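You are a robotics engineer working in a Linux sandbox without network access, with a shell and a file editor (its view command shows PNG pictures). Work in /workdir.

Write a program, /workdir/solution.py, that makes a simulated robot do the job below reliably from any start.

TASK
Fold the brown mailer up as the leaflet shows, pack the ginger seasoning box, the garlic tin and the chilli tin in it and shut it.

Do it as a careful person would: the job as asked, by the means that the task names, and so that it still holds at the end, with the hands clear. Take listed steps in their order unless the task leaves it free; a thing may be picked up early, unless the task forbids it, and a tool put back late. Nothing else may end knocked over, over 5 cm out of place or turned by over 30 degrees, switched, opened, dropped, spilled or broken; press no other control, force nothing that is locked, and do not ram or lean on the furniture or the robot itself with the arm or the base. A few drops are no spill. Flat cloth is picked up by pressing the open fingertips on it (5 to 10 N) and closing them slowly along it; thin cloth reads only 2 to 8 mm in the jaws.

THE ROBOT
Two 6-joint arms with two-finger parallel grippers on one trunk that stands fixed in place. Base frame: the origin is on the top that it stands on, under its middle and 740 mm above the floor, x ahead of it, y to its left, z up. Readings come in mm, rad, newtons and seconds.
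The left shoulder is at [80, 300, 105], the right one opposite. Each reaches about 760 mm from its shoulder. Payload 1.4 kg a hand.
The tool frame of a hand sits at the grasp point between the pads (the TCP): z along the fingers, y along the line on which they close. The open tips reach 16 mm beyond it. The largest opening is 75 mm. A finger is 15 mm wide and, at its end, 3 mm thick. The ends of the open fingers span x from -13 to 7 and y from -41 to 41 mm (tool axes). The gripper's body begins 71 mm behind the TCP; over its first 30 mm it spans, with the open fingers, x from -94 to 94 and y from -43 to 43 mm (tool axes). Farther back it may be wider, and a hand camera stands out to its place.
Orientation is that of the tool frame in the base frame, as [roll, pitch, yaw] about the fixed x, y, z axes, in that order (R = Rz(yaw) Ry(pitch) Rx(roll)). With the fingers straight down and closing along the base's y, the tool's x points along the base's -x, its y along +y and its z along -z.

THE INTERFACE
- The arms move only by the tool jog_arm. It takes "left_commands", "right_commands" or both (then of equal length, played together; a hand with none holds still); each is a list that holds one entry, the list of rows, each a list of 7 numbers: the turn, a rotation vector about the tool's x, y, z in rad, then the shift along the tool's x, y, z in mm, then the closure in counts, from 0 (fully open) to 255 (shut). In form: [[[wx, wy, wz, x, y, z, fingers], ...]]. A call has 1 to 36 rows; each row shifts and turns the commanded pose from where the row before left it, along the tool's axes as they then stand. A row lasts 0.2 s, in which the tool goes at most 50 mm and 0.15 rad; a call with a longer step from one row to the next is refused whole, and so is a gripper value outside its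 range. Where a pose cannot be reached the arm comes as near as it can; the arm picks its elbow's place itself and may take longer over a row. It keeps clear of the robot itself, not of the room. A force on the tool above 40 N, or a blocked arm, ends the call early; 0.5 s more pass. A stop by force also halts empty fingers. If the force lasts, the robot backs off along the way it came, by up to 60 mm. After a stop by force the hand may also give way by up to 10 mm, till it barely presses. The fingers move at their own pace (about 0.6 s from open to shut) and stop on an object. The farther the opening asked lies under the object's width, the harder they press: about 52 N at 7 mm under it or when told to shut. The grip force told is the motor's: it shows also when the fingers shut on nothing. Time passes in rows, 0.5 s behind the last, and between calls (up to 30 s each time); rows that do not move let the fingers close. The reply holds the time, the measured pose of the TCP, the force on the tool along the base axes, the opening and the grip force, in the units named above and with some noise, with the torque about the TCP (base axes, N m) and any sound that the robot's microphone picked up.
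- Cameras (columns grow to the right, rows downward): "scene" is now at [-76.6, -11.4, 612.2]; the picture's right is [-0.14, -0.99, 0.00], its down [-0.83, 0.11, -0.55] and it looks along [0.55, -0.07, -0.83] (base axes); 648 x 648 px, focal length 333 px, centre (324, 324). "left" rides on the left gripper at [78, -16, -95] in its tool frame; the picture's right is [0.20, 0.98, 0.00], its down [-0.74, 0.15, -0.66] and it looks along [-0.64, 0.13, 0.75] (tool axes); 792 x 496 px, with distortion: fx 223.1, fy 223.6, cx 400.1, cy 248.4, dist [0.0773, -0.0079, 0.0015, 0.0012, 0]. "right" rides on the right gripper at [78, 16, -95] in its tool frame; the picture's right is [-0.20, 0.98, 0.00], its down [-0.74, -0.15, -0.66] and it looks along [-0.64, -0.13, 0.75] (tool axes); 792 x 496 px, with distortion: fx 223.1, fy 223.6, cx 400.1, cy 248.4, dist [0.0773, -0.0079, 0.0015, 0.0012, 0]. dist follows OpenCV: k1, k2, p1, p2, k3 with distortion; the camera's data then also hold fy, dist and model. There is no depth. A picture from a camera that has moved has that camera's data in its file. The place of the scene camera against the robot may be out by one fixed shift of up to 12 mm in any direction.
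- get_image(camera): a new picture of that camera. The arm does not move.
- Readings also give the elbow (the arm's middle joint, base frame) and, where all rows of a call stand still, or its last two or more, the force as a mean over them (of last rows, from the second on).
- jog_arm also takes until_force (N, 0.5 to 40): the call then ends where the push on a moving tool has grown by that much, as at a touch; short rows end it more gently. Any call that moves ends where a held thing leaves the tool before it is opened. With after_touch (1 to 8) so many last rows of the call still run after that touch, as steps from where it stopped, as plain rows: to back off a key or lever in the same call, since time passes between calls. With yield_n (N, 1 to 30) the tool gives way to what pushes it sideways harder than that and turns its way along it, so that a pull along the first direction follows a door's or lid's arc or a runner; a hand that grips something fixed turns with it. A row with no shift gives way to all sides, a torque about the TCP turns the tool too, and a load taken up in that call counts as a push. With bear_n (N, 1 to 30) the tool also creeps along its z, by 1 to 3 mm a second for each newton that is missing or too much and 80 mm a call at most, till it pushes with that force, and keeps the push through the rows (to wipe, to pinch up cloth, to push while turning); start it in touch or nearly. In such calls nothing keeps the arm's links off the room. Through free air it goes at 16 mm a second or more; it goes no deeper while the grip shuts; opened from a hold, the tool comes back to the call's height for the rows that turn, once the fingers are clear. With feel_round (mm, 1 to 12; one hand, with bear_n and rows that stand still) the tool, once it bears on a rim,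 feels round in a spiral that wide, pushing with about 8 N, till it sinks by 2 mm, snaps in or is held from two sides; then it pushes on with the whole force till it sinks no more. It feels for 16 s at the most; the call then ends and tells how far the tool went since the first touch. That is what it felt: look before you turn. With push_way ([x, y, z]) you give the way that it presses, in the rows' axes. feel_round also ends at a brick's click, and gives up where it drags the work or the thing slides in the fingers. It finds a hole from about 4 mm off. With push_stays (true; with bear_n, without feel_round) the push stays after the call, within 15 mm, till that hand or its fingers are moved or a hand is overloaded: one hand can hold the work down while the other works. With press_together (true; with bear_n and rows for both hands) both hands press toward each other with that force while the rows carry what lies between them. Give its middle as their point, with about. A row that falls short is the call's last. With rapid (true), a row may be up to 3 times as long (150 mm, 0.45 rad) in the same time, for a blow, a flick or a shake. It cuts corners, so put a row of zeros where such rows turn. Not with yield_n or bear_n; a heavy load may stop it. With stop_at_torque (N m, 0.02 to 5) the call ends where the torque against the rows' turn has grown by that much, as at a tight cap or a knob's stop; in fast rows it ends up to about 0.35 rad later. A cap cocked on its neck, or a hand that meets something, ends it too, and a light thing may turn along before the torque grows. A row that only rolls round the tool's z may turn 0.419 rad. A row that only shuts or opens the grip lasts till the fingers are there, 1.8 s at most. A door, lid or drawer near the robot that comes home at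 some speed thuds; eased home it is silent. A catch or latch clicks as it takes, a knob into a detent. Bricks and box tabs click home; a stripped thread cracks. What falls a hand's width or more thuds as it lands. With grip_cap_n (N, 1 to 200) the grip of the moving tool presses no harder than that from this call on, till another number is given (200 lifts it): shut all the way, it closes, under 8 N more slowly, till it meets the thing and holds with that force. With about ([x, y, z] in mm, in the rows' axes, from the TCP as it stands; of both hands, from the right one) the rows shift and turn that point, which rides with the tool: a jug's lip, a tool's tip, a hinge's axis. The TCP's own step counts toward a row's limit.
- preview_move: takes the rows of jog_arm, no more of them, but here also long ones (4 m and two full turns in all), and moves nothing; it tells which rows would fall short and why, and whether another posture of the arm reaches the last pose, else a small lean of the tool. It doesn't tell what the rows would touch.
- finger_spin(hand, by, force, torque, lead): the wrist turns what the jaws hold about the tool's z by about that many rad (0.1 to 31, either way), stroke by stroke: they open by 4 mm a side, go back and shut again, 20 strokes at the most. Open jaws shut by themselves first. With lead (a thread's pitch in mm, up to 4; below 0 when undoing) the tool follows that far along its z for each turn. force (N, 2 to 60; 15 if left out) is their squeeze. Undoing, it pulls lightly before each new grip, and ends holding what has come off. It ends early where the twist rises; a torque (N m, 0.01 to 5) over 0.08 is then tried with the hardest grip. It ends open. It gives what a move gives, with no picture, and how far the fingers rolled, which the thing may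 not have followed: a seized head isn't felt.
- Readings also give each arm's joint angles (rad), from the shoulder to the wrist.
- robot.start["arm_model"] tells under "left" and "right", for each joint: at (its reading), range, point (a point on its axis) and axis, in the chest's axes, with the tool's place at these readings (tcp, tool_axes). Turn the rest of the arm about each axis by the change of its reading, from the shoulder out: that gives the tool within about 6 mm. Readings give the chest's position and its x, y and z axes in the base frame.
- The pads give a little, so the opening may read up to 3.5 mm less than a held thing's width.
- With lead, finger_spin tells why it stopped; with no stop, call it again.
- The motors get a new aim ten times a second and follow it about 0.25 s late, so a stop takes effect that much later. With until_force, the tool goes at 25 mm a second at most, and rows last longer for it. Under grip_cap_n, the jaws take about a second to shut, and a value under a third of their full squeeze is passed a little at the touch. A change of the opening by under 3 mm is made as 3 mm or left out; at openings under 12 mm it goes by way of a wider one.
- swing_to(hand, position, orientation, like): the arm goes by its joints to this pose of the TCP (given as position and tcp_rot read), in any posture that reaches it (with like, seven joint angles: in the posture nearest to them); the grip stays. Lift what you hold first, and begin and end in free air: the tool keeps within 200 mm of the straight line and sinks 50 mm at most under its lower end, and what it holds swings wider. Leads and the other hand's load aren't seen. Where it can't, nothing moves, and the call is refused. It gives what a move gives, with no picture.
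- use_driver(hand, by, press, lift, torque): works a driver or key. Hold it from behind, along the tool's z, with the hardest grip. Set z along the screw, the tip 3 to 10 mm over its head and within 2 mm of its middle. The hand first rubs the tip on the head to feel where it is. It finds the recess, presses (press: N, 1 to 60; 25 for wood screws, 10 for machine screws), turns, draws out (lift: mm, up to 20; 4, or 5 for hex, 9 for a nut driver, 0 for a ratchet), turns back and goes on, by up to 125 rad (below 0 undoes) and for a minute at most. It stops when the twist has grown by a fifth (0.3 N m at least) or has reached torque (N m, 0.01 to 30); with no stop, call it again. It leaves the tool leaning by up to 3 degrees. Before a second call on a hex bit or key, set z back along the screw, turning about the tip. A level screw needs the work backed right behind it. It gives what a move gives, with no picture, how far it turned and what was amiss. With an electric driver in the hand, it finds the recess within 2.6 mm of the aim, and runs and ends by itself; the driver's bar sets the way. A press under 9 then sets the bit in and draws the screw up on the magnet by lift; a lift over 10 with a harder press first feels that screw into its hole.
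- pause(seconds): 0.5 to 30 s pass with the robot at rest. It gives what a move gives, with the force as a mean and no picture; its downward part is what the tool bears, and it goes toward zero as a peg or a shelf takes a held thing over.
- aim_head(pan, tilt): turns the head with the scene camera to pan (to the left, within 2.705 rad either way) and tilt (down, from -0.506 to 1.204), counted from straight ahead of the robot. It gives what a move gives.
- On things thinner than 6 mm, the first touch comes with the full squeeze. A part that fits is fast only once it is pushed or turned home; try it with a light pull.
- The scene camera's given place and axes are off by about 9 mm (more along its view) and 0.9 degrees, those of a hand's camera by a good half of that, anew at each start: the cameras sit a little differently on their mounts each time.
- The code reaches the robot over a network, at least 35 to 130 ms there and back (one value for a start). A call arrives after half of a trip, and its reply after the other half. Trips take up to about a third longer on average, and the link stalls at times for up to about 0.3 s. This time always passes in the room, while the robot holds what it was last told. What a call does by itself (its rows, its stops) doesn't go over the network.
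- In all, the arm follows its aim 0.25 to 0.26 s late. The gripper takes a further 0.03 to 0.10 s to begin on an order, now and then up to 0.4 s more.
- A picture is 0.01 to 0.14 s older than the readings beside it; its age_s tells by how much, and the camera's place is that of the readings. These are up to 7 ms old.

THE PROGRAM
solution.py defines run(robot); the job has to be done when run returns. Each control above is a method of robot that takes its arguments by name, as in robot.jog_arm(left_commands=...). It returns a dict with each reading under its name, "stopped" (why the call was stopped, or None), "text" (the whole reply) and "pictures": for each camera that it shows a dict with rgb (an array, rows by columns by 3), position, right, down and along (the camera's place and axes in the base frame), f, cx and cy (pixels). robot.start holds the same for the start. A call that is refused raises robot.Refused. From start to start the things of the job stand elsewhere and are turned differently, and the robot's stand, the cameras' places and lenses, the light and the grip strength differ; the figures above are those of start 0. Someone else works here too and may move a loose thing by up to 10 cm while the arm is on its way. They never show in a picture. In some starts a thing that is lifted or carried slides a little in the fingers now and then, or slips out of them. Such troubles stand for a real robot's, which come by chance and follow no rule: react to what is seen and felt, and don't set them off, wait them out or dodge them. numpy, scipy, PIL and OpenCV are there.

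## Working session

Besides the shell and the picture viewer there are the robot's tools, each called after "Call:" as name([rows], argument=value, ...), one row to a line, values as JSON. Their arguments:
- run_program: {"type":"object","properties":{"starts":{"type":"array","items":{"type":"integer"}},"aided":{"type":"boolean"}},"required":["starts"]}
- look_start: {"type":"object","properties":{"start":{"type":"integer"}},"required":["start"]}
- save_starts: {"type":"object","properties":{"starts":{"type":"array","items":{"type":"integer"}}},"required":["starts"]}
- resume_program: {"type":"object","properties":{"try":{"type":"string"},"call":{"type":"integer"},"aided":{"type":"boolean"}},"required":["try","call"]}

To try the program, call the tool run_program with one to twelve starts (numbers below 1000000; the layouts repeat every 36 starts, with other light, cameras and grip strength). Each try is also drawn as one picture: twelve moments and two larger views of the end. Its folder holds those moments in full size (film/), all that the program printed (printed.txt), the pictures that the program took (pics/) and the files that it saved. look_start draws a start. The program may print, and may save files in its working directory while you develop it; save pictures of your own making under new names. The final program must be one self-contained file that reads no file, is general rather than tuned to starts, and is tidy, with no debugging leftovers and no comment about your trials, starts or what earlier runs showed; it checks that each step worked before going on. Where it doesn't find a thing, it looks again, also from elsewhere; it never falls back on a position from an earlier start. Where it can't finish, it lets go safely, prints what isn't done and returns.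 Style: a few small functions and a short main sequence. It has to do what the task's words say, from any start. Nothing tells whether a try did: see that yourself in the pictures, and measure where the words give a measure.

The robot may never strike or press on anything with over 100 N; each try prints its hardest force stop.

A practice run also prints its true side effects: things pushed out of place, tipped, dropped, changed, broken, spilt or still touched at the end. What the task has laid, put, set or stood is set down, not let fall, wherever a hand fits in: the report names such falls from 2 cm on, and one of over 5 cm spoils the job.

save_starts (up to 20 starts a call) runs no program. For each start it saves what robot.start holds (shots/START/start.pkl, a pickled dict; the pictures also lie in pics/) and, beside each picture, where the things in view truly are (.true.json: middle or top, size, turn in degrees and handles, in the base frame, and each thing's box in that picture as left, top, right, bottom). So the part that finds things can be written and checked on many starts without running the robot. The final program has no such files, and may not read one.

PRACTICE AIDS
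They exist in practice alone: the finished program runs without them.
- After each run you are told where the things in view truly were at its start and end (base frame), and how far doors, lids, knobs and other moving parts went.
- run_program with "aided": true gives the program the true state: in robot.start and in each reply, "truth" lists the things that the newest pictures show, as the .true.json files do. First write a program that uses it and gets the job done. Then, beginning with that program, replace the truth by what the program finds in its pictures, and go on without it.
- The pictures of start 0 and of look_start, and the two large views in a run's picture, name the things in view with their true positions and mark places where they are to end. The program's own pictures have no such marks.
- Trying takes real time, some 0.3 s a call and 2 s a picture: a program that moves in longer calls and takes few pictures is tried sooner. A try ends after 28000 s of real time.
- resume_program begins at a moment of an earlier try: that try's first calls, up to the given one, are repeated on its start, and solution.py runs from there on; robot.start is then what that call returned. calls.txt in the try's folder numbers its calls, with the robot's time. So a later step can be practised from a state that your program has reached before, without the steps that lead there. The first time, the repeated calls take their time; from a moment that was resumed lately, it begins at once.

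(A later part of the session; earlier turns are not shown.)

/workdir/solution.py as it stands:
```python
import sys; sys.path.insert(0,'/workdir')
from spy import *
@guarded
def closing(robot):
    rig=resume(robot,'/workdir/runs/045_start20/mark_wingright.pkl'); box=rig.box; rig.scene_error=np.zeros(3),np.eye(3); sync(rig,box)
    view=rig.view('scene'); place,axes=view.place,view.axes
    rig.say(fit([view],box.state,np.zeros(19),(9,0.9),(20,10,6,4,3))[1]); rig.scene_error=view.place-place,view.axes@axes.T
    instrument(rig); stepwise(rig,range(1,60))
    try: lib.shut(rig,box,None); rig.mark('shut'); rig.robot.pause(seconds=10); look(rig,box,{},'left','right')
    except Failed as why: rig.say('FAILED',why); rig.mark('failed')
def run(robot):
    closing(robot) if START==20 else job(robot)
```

```bash
cd /workdir && ls && wc -l src/*.py spy.py solution.py
```

```text
__pycache__
cal
core.py
dev.py
lib.py
lib0.py
out
pics
runs
shots
sim
solution.py
spy.py
src
start0
tools
   65 src/a_geometry.py
  137 src/b_arm.py
  150 src/c_box.py
  255 src/d_view.py
  266 src/e_rig.py
  545 src/f_skills.py
  176 src/g_main.py
    2 src/z_dev.py
  149 spy.py
   12 solution.py
 1757 total
```

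```bash
cd /workdir && cat src/a_geometry.py src/b_arm.py src/c_box.py
```

```text
"""Folds a roll-end mailer from its flat blank, packs three goods in it and shuts it."""
import re
from collections import namedtuple
from types import SimpleNamespace

import cv2
import numpy as np
from scipy.ndimage import map_coordinates
from scipy.spatial import cKDTree
from scipy.spatial.transform import Rotation

# ---------------------------------------------------------------- geometry

X, Y, Z = np.eye(3)
HANDS = ('left', 'right')
SIDE = {'left': 1, 'right': -1}
OTHER = {'left': 'right', 'right': 'left'}


class Failed(Exception):
    """A step did not work and the job cannot go on."""


def vec(*a):
    return np.array(a, float)


def unit(v):
    return v / (np.linalg.norm(v, axis=-1, keepdims=True) + 1e-12)


def rot(v):
    return cv2.Rodrigues(np.asarray(v, float))[0]


def turn(axis, degrees):
    return rot(axis * np.radians(degrees))


def log(R):
    return Rotation.from_matrix(R).as_rotvec()


def heading(degrees):
    return turn(Z, degrees)[:, 0]


def frame(z, x):
    """Tool axes with the fingers along z and the camera side toward x."""
    z = unit(z)
    y = unit(np.cross(z, x))
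    return np.column_stack([np.cross(y, z), y, z])


def solve(residuals, x, scales, robust=slice(None)):
    """Gauss-Newton steps; residuals beyond the scale of a step count for little."""
    for scale in scales:
        r = residuals(x)
        J = np.stack([(residuals(x + d * 1e-3) - r) / 1e-3 for d in np.eye(len(x))], 1)
        w = np.ones(len(r))
        w[robust] = 1 / (1 + (r[robust] / scale) ** 2)
        x = x - np.linalg.solve(J.T @ (J * w[:, None]), J.T @ (w * r))
    return x


# ---------------------------------------------------------------- the arms

Q_LOW = vec(-2.58, -1.535, 0.035, -1.535, 0.035, -2.059)
Q_HIGH = vec(3.01, 2.059, 3.054, 1.535, 3.106, 2.059)
WRIST = vec(-44, 0, -166.3)
UPPER, FORE, FORE_BEND, LINK = 264.0, np.hypot(245, 60), np.arctan2(60, 245), 74.0
FRICTION = np.radians([0.12, 0.2, 0.15, 0.45, 0.55, 0.55])
STIFFNESS = vec(250, 330, 330, 16, 15, 9) * 1000
SAG = 0.2
# Expected size of an arm's errors: joint zeros (deg), tool place at the start (mm), camera mount (mm, deg).
ARM_ERROR = vec(0.8, 0.8, 0.8, 4, 4, 4, 2.5, 2.5, 2.5, 4, 4, 4, 0.6, 0.6, 0.6)
FINGER_BALLS = np.array([(0, 1, 10, 7), (-5, 5, -8, 13), (-14, 9, -32, 21), (-45, 10, -52, 17), (-72, 10, -58, 14)], float)
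BODY_BALLS = np.array([(x, y, -78, 26) for x in (-70, -42, -14) for y in (-24, 24)]
                      + [(78, 16, -96, 20), (40, 12, -110, 10)], float)


def base_of(hand):
    return vec(60, 300 * SIDE[hand], 105)


def ik(hand, p, R):
    """Joint angles for a tool pose, and the least room to a limit (rad; below 0: out of reach)."""
    w = p + R @ WRIST - base_of(hand)
    yaw = np.arctan2(w[1], w[0])
    out, across = vec(np.cos(yaw), np.sin(yaw), 0), vec(-np.sin(yaw), np.cos(yaw), 0)
    z = R[:, 2]
    pitch = np.arctan2(-z[2], z @ out)
    link = out * np.cos(pitch) - Z * np.sin(pitch)
    a, b = (w - LINK * link) @ out - 20, (w - LINK * link)[2]
    r = np.hypot(a, b)
    bend = np.arccos(np.clip((r * r - UPPER ** 2 - FORE ** 2) / (2 * UPPER * FORE), -1, 1))
    q2 = np.arctan2(a, b) - np.arctan2(FORE * np.sin(bend), UPPER + FORE * np.cos(bend))
    q3 = bend + FORE_BEND
    q4 = (pitch - q2 - q3 + 1.5 * np.pi) % (2 * np.pi) - np.pi
    x0 = np.cross(across, link)
    roll = np.arctan2(R[:, 0] @ np.cross(z, x0), R[:, 0] @ x0)
    s = -SIDE[hand]
    q = vec(s * yaw, q2, q3, q4, np.pi / 2 - s * np.arcsin(np.clip(z @ across, -1, 1)), s * roll)
    return q, min((q - Q_LOW).min(), (Q_HIGH - q).min(), (UPPER + FORE - 8 - r) / 50)


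def fk(hand, q):
    """Tool pose for joint angles, and the places of shoulder, elbow and the two wrist joints."""
    s = -SIDE[hand]
    R = rot(Z * s * q[0])
    shoulder = base_of(hand) + R @ X * 20
    R = R @ rot(Y * q[1])
    elbow = shoulder + R @ Z * UPPER
    R = R @ rot(Y * (q[2] - np.pi / 2))
    pitch = elbow + R @ vec(245, 0, 60)
    R = R @ rot(Y * q[3])
    wrist = pitch + R @ X * LINK
    R = R @ rot(-Z * s * (q[4] - np.pi / 2)) @ rot(X * s * q[5]) @ rot(Y * np.pi / 2)
    return wrist - R @ WRIST, R, (shoulder, elbow, pitch, wrist)


class Arm:
    """One arm: its readings, what it was last told, and how its true pose differs from the readings."""

    def __init__(self, hand, start):
        self.hand = hand
        self.read(start)
        self.first = self.q
        self.set_error(np.zeros(15))
        self.forget_aim()
        self.opening = 75.0 if self.gap > 73 else self.gap
        picture = start['pictures'][hand]
        p, R = self.told
        self.mount = (R.T @ (vec(*picture['position']) - p),
                      np.array([picture[k] for k in ('right', 'down', 'along')]) @ R)

    def read(self, reply):
        self.gap = reply[self.hand + '_finger_gap']
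        self.force = vec(*reply[self.hand + '_wrist_force'])
        self.reading = (vec(*reply[self.hand + '_position']),
                        Rotation.from_euler('xyz', reply[self.hand + '_tcp_rot']).as_matrix())
        self.q = ik(self.hand, *self.reading)[0]

    def set_error(self, error):
        self.error = error
        self.zero = np.radians(error[:6])
        self.shift = (fk(self.hand, self.first)[0] - fk(self.hand, self.first + self.zero)[0]
                      + error[6:9] - 2.5 * Z)

    def forget_aim(self):
        self.told, self.aim, self.slack = self.reading, self.q, False
        self.lead, self.trim = np.zeros(6), np.zeros(6)

    def pose(self, q=None):
        p, R, _ = fk(self.hand, (self.q if q is None else q) + self.zero)
        return p + self.shift, R

    @property
    def goal(self):
        return (*self.pose(self.aim), self.opening)

    def joints(self, p, R):
        q, room = ik(self.hand, p - self.shift, R)
        q = q - self.zero
        return q, min((q - Q_LOW).min(), (Q_HIGH - q).min(), room + 0.1)

    def pressing(self, goal, force, point):
        """What to ask of the soft joints so that the hand stays at a goal while it pushes at a point."""
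        p, R, opening = goal
        q, lever = self.joints(p, R)[0], R.T @ (point - p)
        moved = np.array([a + A @ lever for a, A in map(self.pose, q + 1e-4 * np.eye(6))])
        p, R = self.pose(q + (moved - point) @ force * 1e4 / STIFFNESS)
        return p + SAG * force[2] * Z, R, opening

    def camera_in_tool(self):
        return self.mount[0] + self.error[9:12], self.mount[1] @ rot(np.radians(self.error[12:]))

    def camera(self, q=None):
        """Place of the hand camera and its axes (rows: right, down, along)."""
        (p, R), (place, axes) = self.pose(q), self.camera_in_tool()
        return p + R @ place, axes @ R.T

    def row(self, q, opening):
        """The jog row to the joint angles q, led by the friction of each joint."""
        self.lead = np.clip(self.lead + 4 * (q - self.aim), -FRICTION, FRICTION)
        (p0, R0), (p, R, _) = self.told, fk(self.hand, q + self.lead + self.trim)
        spin, shift = log(R0.T @ R), R0.T @ (p - p0)
        step = np.r_[spin, shift] / max(1, np.linalg.norm(spin) / 0.148, np.linalg.norm(shift) / 49)
        self.told, self.aim, self.opening = (p0 + R0 @ step[3:], R0 @ rot(step[:3])), q, opening
        return [*map(float, step), int(round(np.clip(255 * (1 - opening / 75), 0, 255)))]

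    def balls(self, q, opening):
        """Spheres (x, y, z, radius) that hold the arm and its hand."""
        shoulder, elbow, pitch, wrist = fk(self.hand, q)[2]
        p, R = self.pose(q)
        chain = [shoulder * vec(1, 1, 0), shoulder, elbow, pitch, wrist, p + R @ vec(-44, 0, -75)]
        links = [(*(a + (b - a) * s), 44) for a, b in zip(chain, chain[1:]) for s in np.linspace(0, 1, 7)]
        hand = np.vstack([(FINGER_BALLS + vec(0, opening / 2, 0, 0)) * (1, s, 1, 1) for s in (1, -1)]
                         + [BODY_BALLS * (1, -SIDE[self.hand], 1, 1)])
        return np.vstack([links, np.column_stack([p + hand[:, :3] @ R.T, hand[:, 3]])])


# ---------------------------------------------------------------- the mailer
# Flat coordinates in mm: u toward the front wall, v along it, origin in the middle of the base.

CARD = 3.0
BOARD_TOP = 8.0
BOARD_CORNERS = np.array([(along, across, 0) for along in (-140, 140) for across in (-65, 65)], float)
# Size, colour, the place along the box where it goes, and the lean and camera side of the hand there.
Goods = namedtuple('Goods', 'width length hues saturation place lean side')
GOODS = {'ginger': Goods(48, 85, (75, 170), 0.2, 0, 22, 0),
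         'garlic': Goods(50, 50, (41, 68), 0.45, 52, 15, -90),
         'chilli': Goods(50, 50, (-15, 18), 0.45, -52, 15, -90)}


def mirrored(half):
    return half + [(u, -v) for u, v in half[::-1]]


def make_panels():
    """Each panel as (parent, point on its crease, way from the crease to its free edge, outline)."""
    panels = {
        'base': (None, (0, 0), (1, 0), mirrored([(56.5, 98.3), (-56.5, 98.3)])),
        'front': ('base', (56.5, 0), (1, 0),
                  mirrored([(110, 3), (113, 8), (120, 10), (120, 96.3), (56.5, 96.3)])),
        'back': ('base', (-56.5, 0), (-1, 0), mirrored([(-56.5, 96.3), (-119.5, 96.3)])),
        'lid': ('back', (-119.5, 0), (-1, 0), mirrored([(-119.5, 87.4), (-230, 87.4)])),
        'tuck': ('lid', (-230, 0), (-1, 0), mirrored([(-230, 82.7), (-264, 82.7), (-280, 78), (-287, 63)])),
    }
    ear = [(59.6, 95), (118, 95), (116.3, 123), (102, 148.2), (62.5, 148.2), (59.6, 146)]
    wing = [(-122.7, 87.4), (-128.5, 106), (-136, 116), (-152.4, 130.8), (-170, 141.7), (-204.6, 141.7),
            (-224, 87.4)]
    edge = [(51, 230.4), (41.7, 230.4), (39.7, 233.1), (19.9, 233.1), (17.9, 230.4)]
    for s, name in ((1, '+'), (-1, '-')):
        parts = {
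            'front ear': ('front', 95, ear),
            'back ear': ('back', 95, [(-u, v) for u, v in ear]),
            'outer': ('base', 98.3, [(58.1, 98.3), (58.1, 161.3), (-58.1, 161.3), (-58.1, 98.3)]),
            'top': ('outer' + name, 161.3, [(54.2, 161.3), (54.2, 168.2), (-54.2, 168.2), (-54.2, 161.3)]),
            'inner': ('top' + name, 168.2,
                      [(54.2, 168.2)] + edge + [(-u, v) for u, v in edge[::-1]] + [(-54.2, 168.2)]),
            'wing': ('lid', 87.4, wing)}
        for part, (parent, crease, outline) in parts.items():
            panels[part + name] = (parent, (0, s * crease), (0, s), [(u, s * v) for u, v in outline])
    return {name: (parent, vec(*point, CARD / 2), vec(*way, 0), np.array(outline, float))
            for name, (parent, point, way, outline) in panels.items()}


PANELS = make_panels()
NAMES = list(PANELS)
SLOTS = [np.array([(u - 11.8, v - 2.6), (u + 11.8, v - 2.6), (u + 11.8, v + 2.6), (u - 11.8, v + 2.6)])
         for u in (-29.9, 29.9) for v in (-92.4, 92.4)]


def panel_map():
    """The index of the panel at each mm of the flat blank, from (-300, -250) on; -1 where there is none."""
    labels = np.full((450, 500), -1, np.int32)
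    for label, outline in [*enumerate(p[3] for p in PANELS.values()), *((-1, slot) for slot in SLOTS)]:
        cv2.fillPoly(labels, [np.int32((outline[:, ::-1] + (250, 300)) * 16)], label, shift=4)
    return labels


def edge_points():
    """Points along all edges: place, tangent, outward normal, panel, and whether the edge is a crease."""
    rows = []
    for index, outline, hole in [*((i, p[3], 1) for i, p in enumerate(PANELS.values())),
                                 *((0, slot, -1) for slot in SLOTS)]:
        _, point, way, _ = PANELS[NAMES[index]]
        ahead = np.roll(outline, -1, 0)
        sense = hole * np.sign(np.sum(outline[:, 0] * ahead[:, 1] - outline[:, 1] * ahead[:, 0]))
        for a, b in zip(outline, ahead):
            length = np.linalg.norm(b - a)
            t = (b - a) / max(length, 1e-6)
            n = sense * vec(t[1], -t[0])
            count = int(length / (5 if hole > 0 else 3))
            for s in (np.arange(count) + 0.5) / max(count, 1):
                p = a + (b - a) * s
                crease = index > 0 and abs((p - point[:2]) @ way[:2]) < 0.1
                child = hole > 0 and any(parent == NAMES[index] and abs((p - q[:2]) @ w[:2]) < 2
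                                         for parent, q, w, _ in PANELS.values())
                if not child:
                    rows.append([*p, CARD / 2, *t, 0, *n, 0, index, crease])
    rows = np.array(rows)
    return rows[:, :3], rows[:, 3:6], rows[:, 6:9], rows[:, 9].astype(int), rows[:, 10] > 0


LABELS = panel_map()
EDGE_PLACE, EDGE_TANGENT, EDGE_NORMAL, EDGE_PANEL, EDGE_CREASE = edge_points()


class Box:
    """The mailer's state: x, y, heading of its front and the angle of each crease (mm, degrees)."""

    def __init__(self, x, y, front):
        self.state = np.r_[x, y, front, np.zeros(len(NAMES) - 1)]

    def __getitem__(self, name):
        return self.state[2 + NAMES.index(name)]

    def __setitem__(self, name, angle):
        self.state[2 + NAMES.index(name)] = angle

    @property
    def middle(self):
        return vec(*self.state[:2], 0)

    def bent(self, angles):
        """A copy with some creases at other angles."""
        other = Box(0, 0, 0)
        other.state = self.state.copy()
        for name, angle in angles.items():
            other[name] = angle
        return other

    def at(self, u, v, z, panel='base'):
        """Where a point of the flat blank now is; z is 0 on a panel's outer face."""
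        R, t = (part[NAMES.index(panel)] for part in panel_poses(self.state))
        return t + R @ vec(u, v, z)

    def way(self, u, v, z, panel='base'):
        return unit(self.at(u, v, z, panel) - self.at(0, 0, 0, panel))

    def cloud(self):
        """Points all over the card."""
        cells = np.argwhere(LABELS[::16, ::16] >= 0) * 16
        flat = np.vstack([EDGE_PLACE[::2], np.column_stack([cells - (300, 250), np.zeros(len(cells))])])
        Rs, ts = (part[np.r_[EDGE_PANEL[::2], LABELS[tuple(cells.T)]]] for part in panel_poses(self.state))
        return np.einsum('nij,nj->ni', Rs, flat) + ts


def panel_poses(state):
    """Rotation and shift of each panel from flat coordinates into the base frame."""
    Rs, ts = [turn(Z, state[2])], [vec(*state[:2], 0)]
    for (parent, point, way, _), angle in zip(list(PANELS.values())[1:], state[3:]):
        i, R = NAMES.index(parent), turn(vec(way[1], -way[0], 0), angle)
        Rs.append(Rs[i] @ R)
        ts.append(ts[i] + Rs[i] @ (point - R @ point))
    return np.array(Rs), np.array(ts)


def card_along(poses, origin, points, skip):
    """For rays from origin through points, the share of the way at which they first meet card."""
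    Rs, ts = poses
    o = np.einsum('pji,pj->pi', Rs, origin - ts)
    d = np.einsum('pji,nj->npi', Rs, points - origin)
    s = (CARD / 2 - o[:, 2]) / np.where(abs(d[..., 2]) < 1e-9, 1e-9, d[..., 2])
    cell = np.clip(o[:, :2] + d[..., :2] * s[..., None] + (300.5, 250.5), 0, (449, 499)).astype(int)
    index = np.arange(len(Rs))
    hit = (LABELS[cell[..., 0], cell[..., 1]] == index) & (s > 0) & (index != skip[:, None])
    return np.where(hit, s, np.inf).min(1)
```

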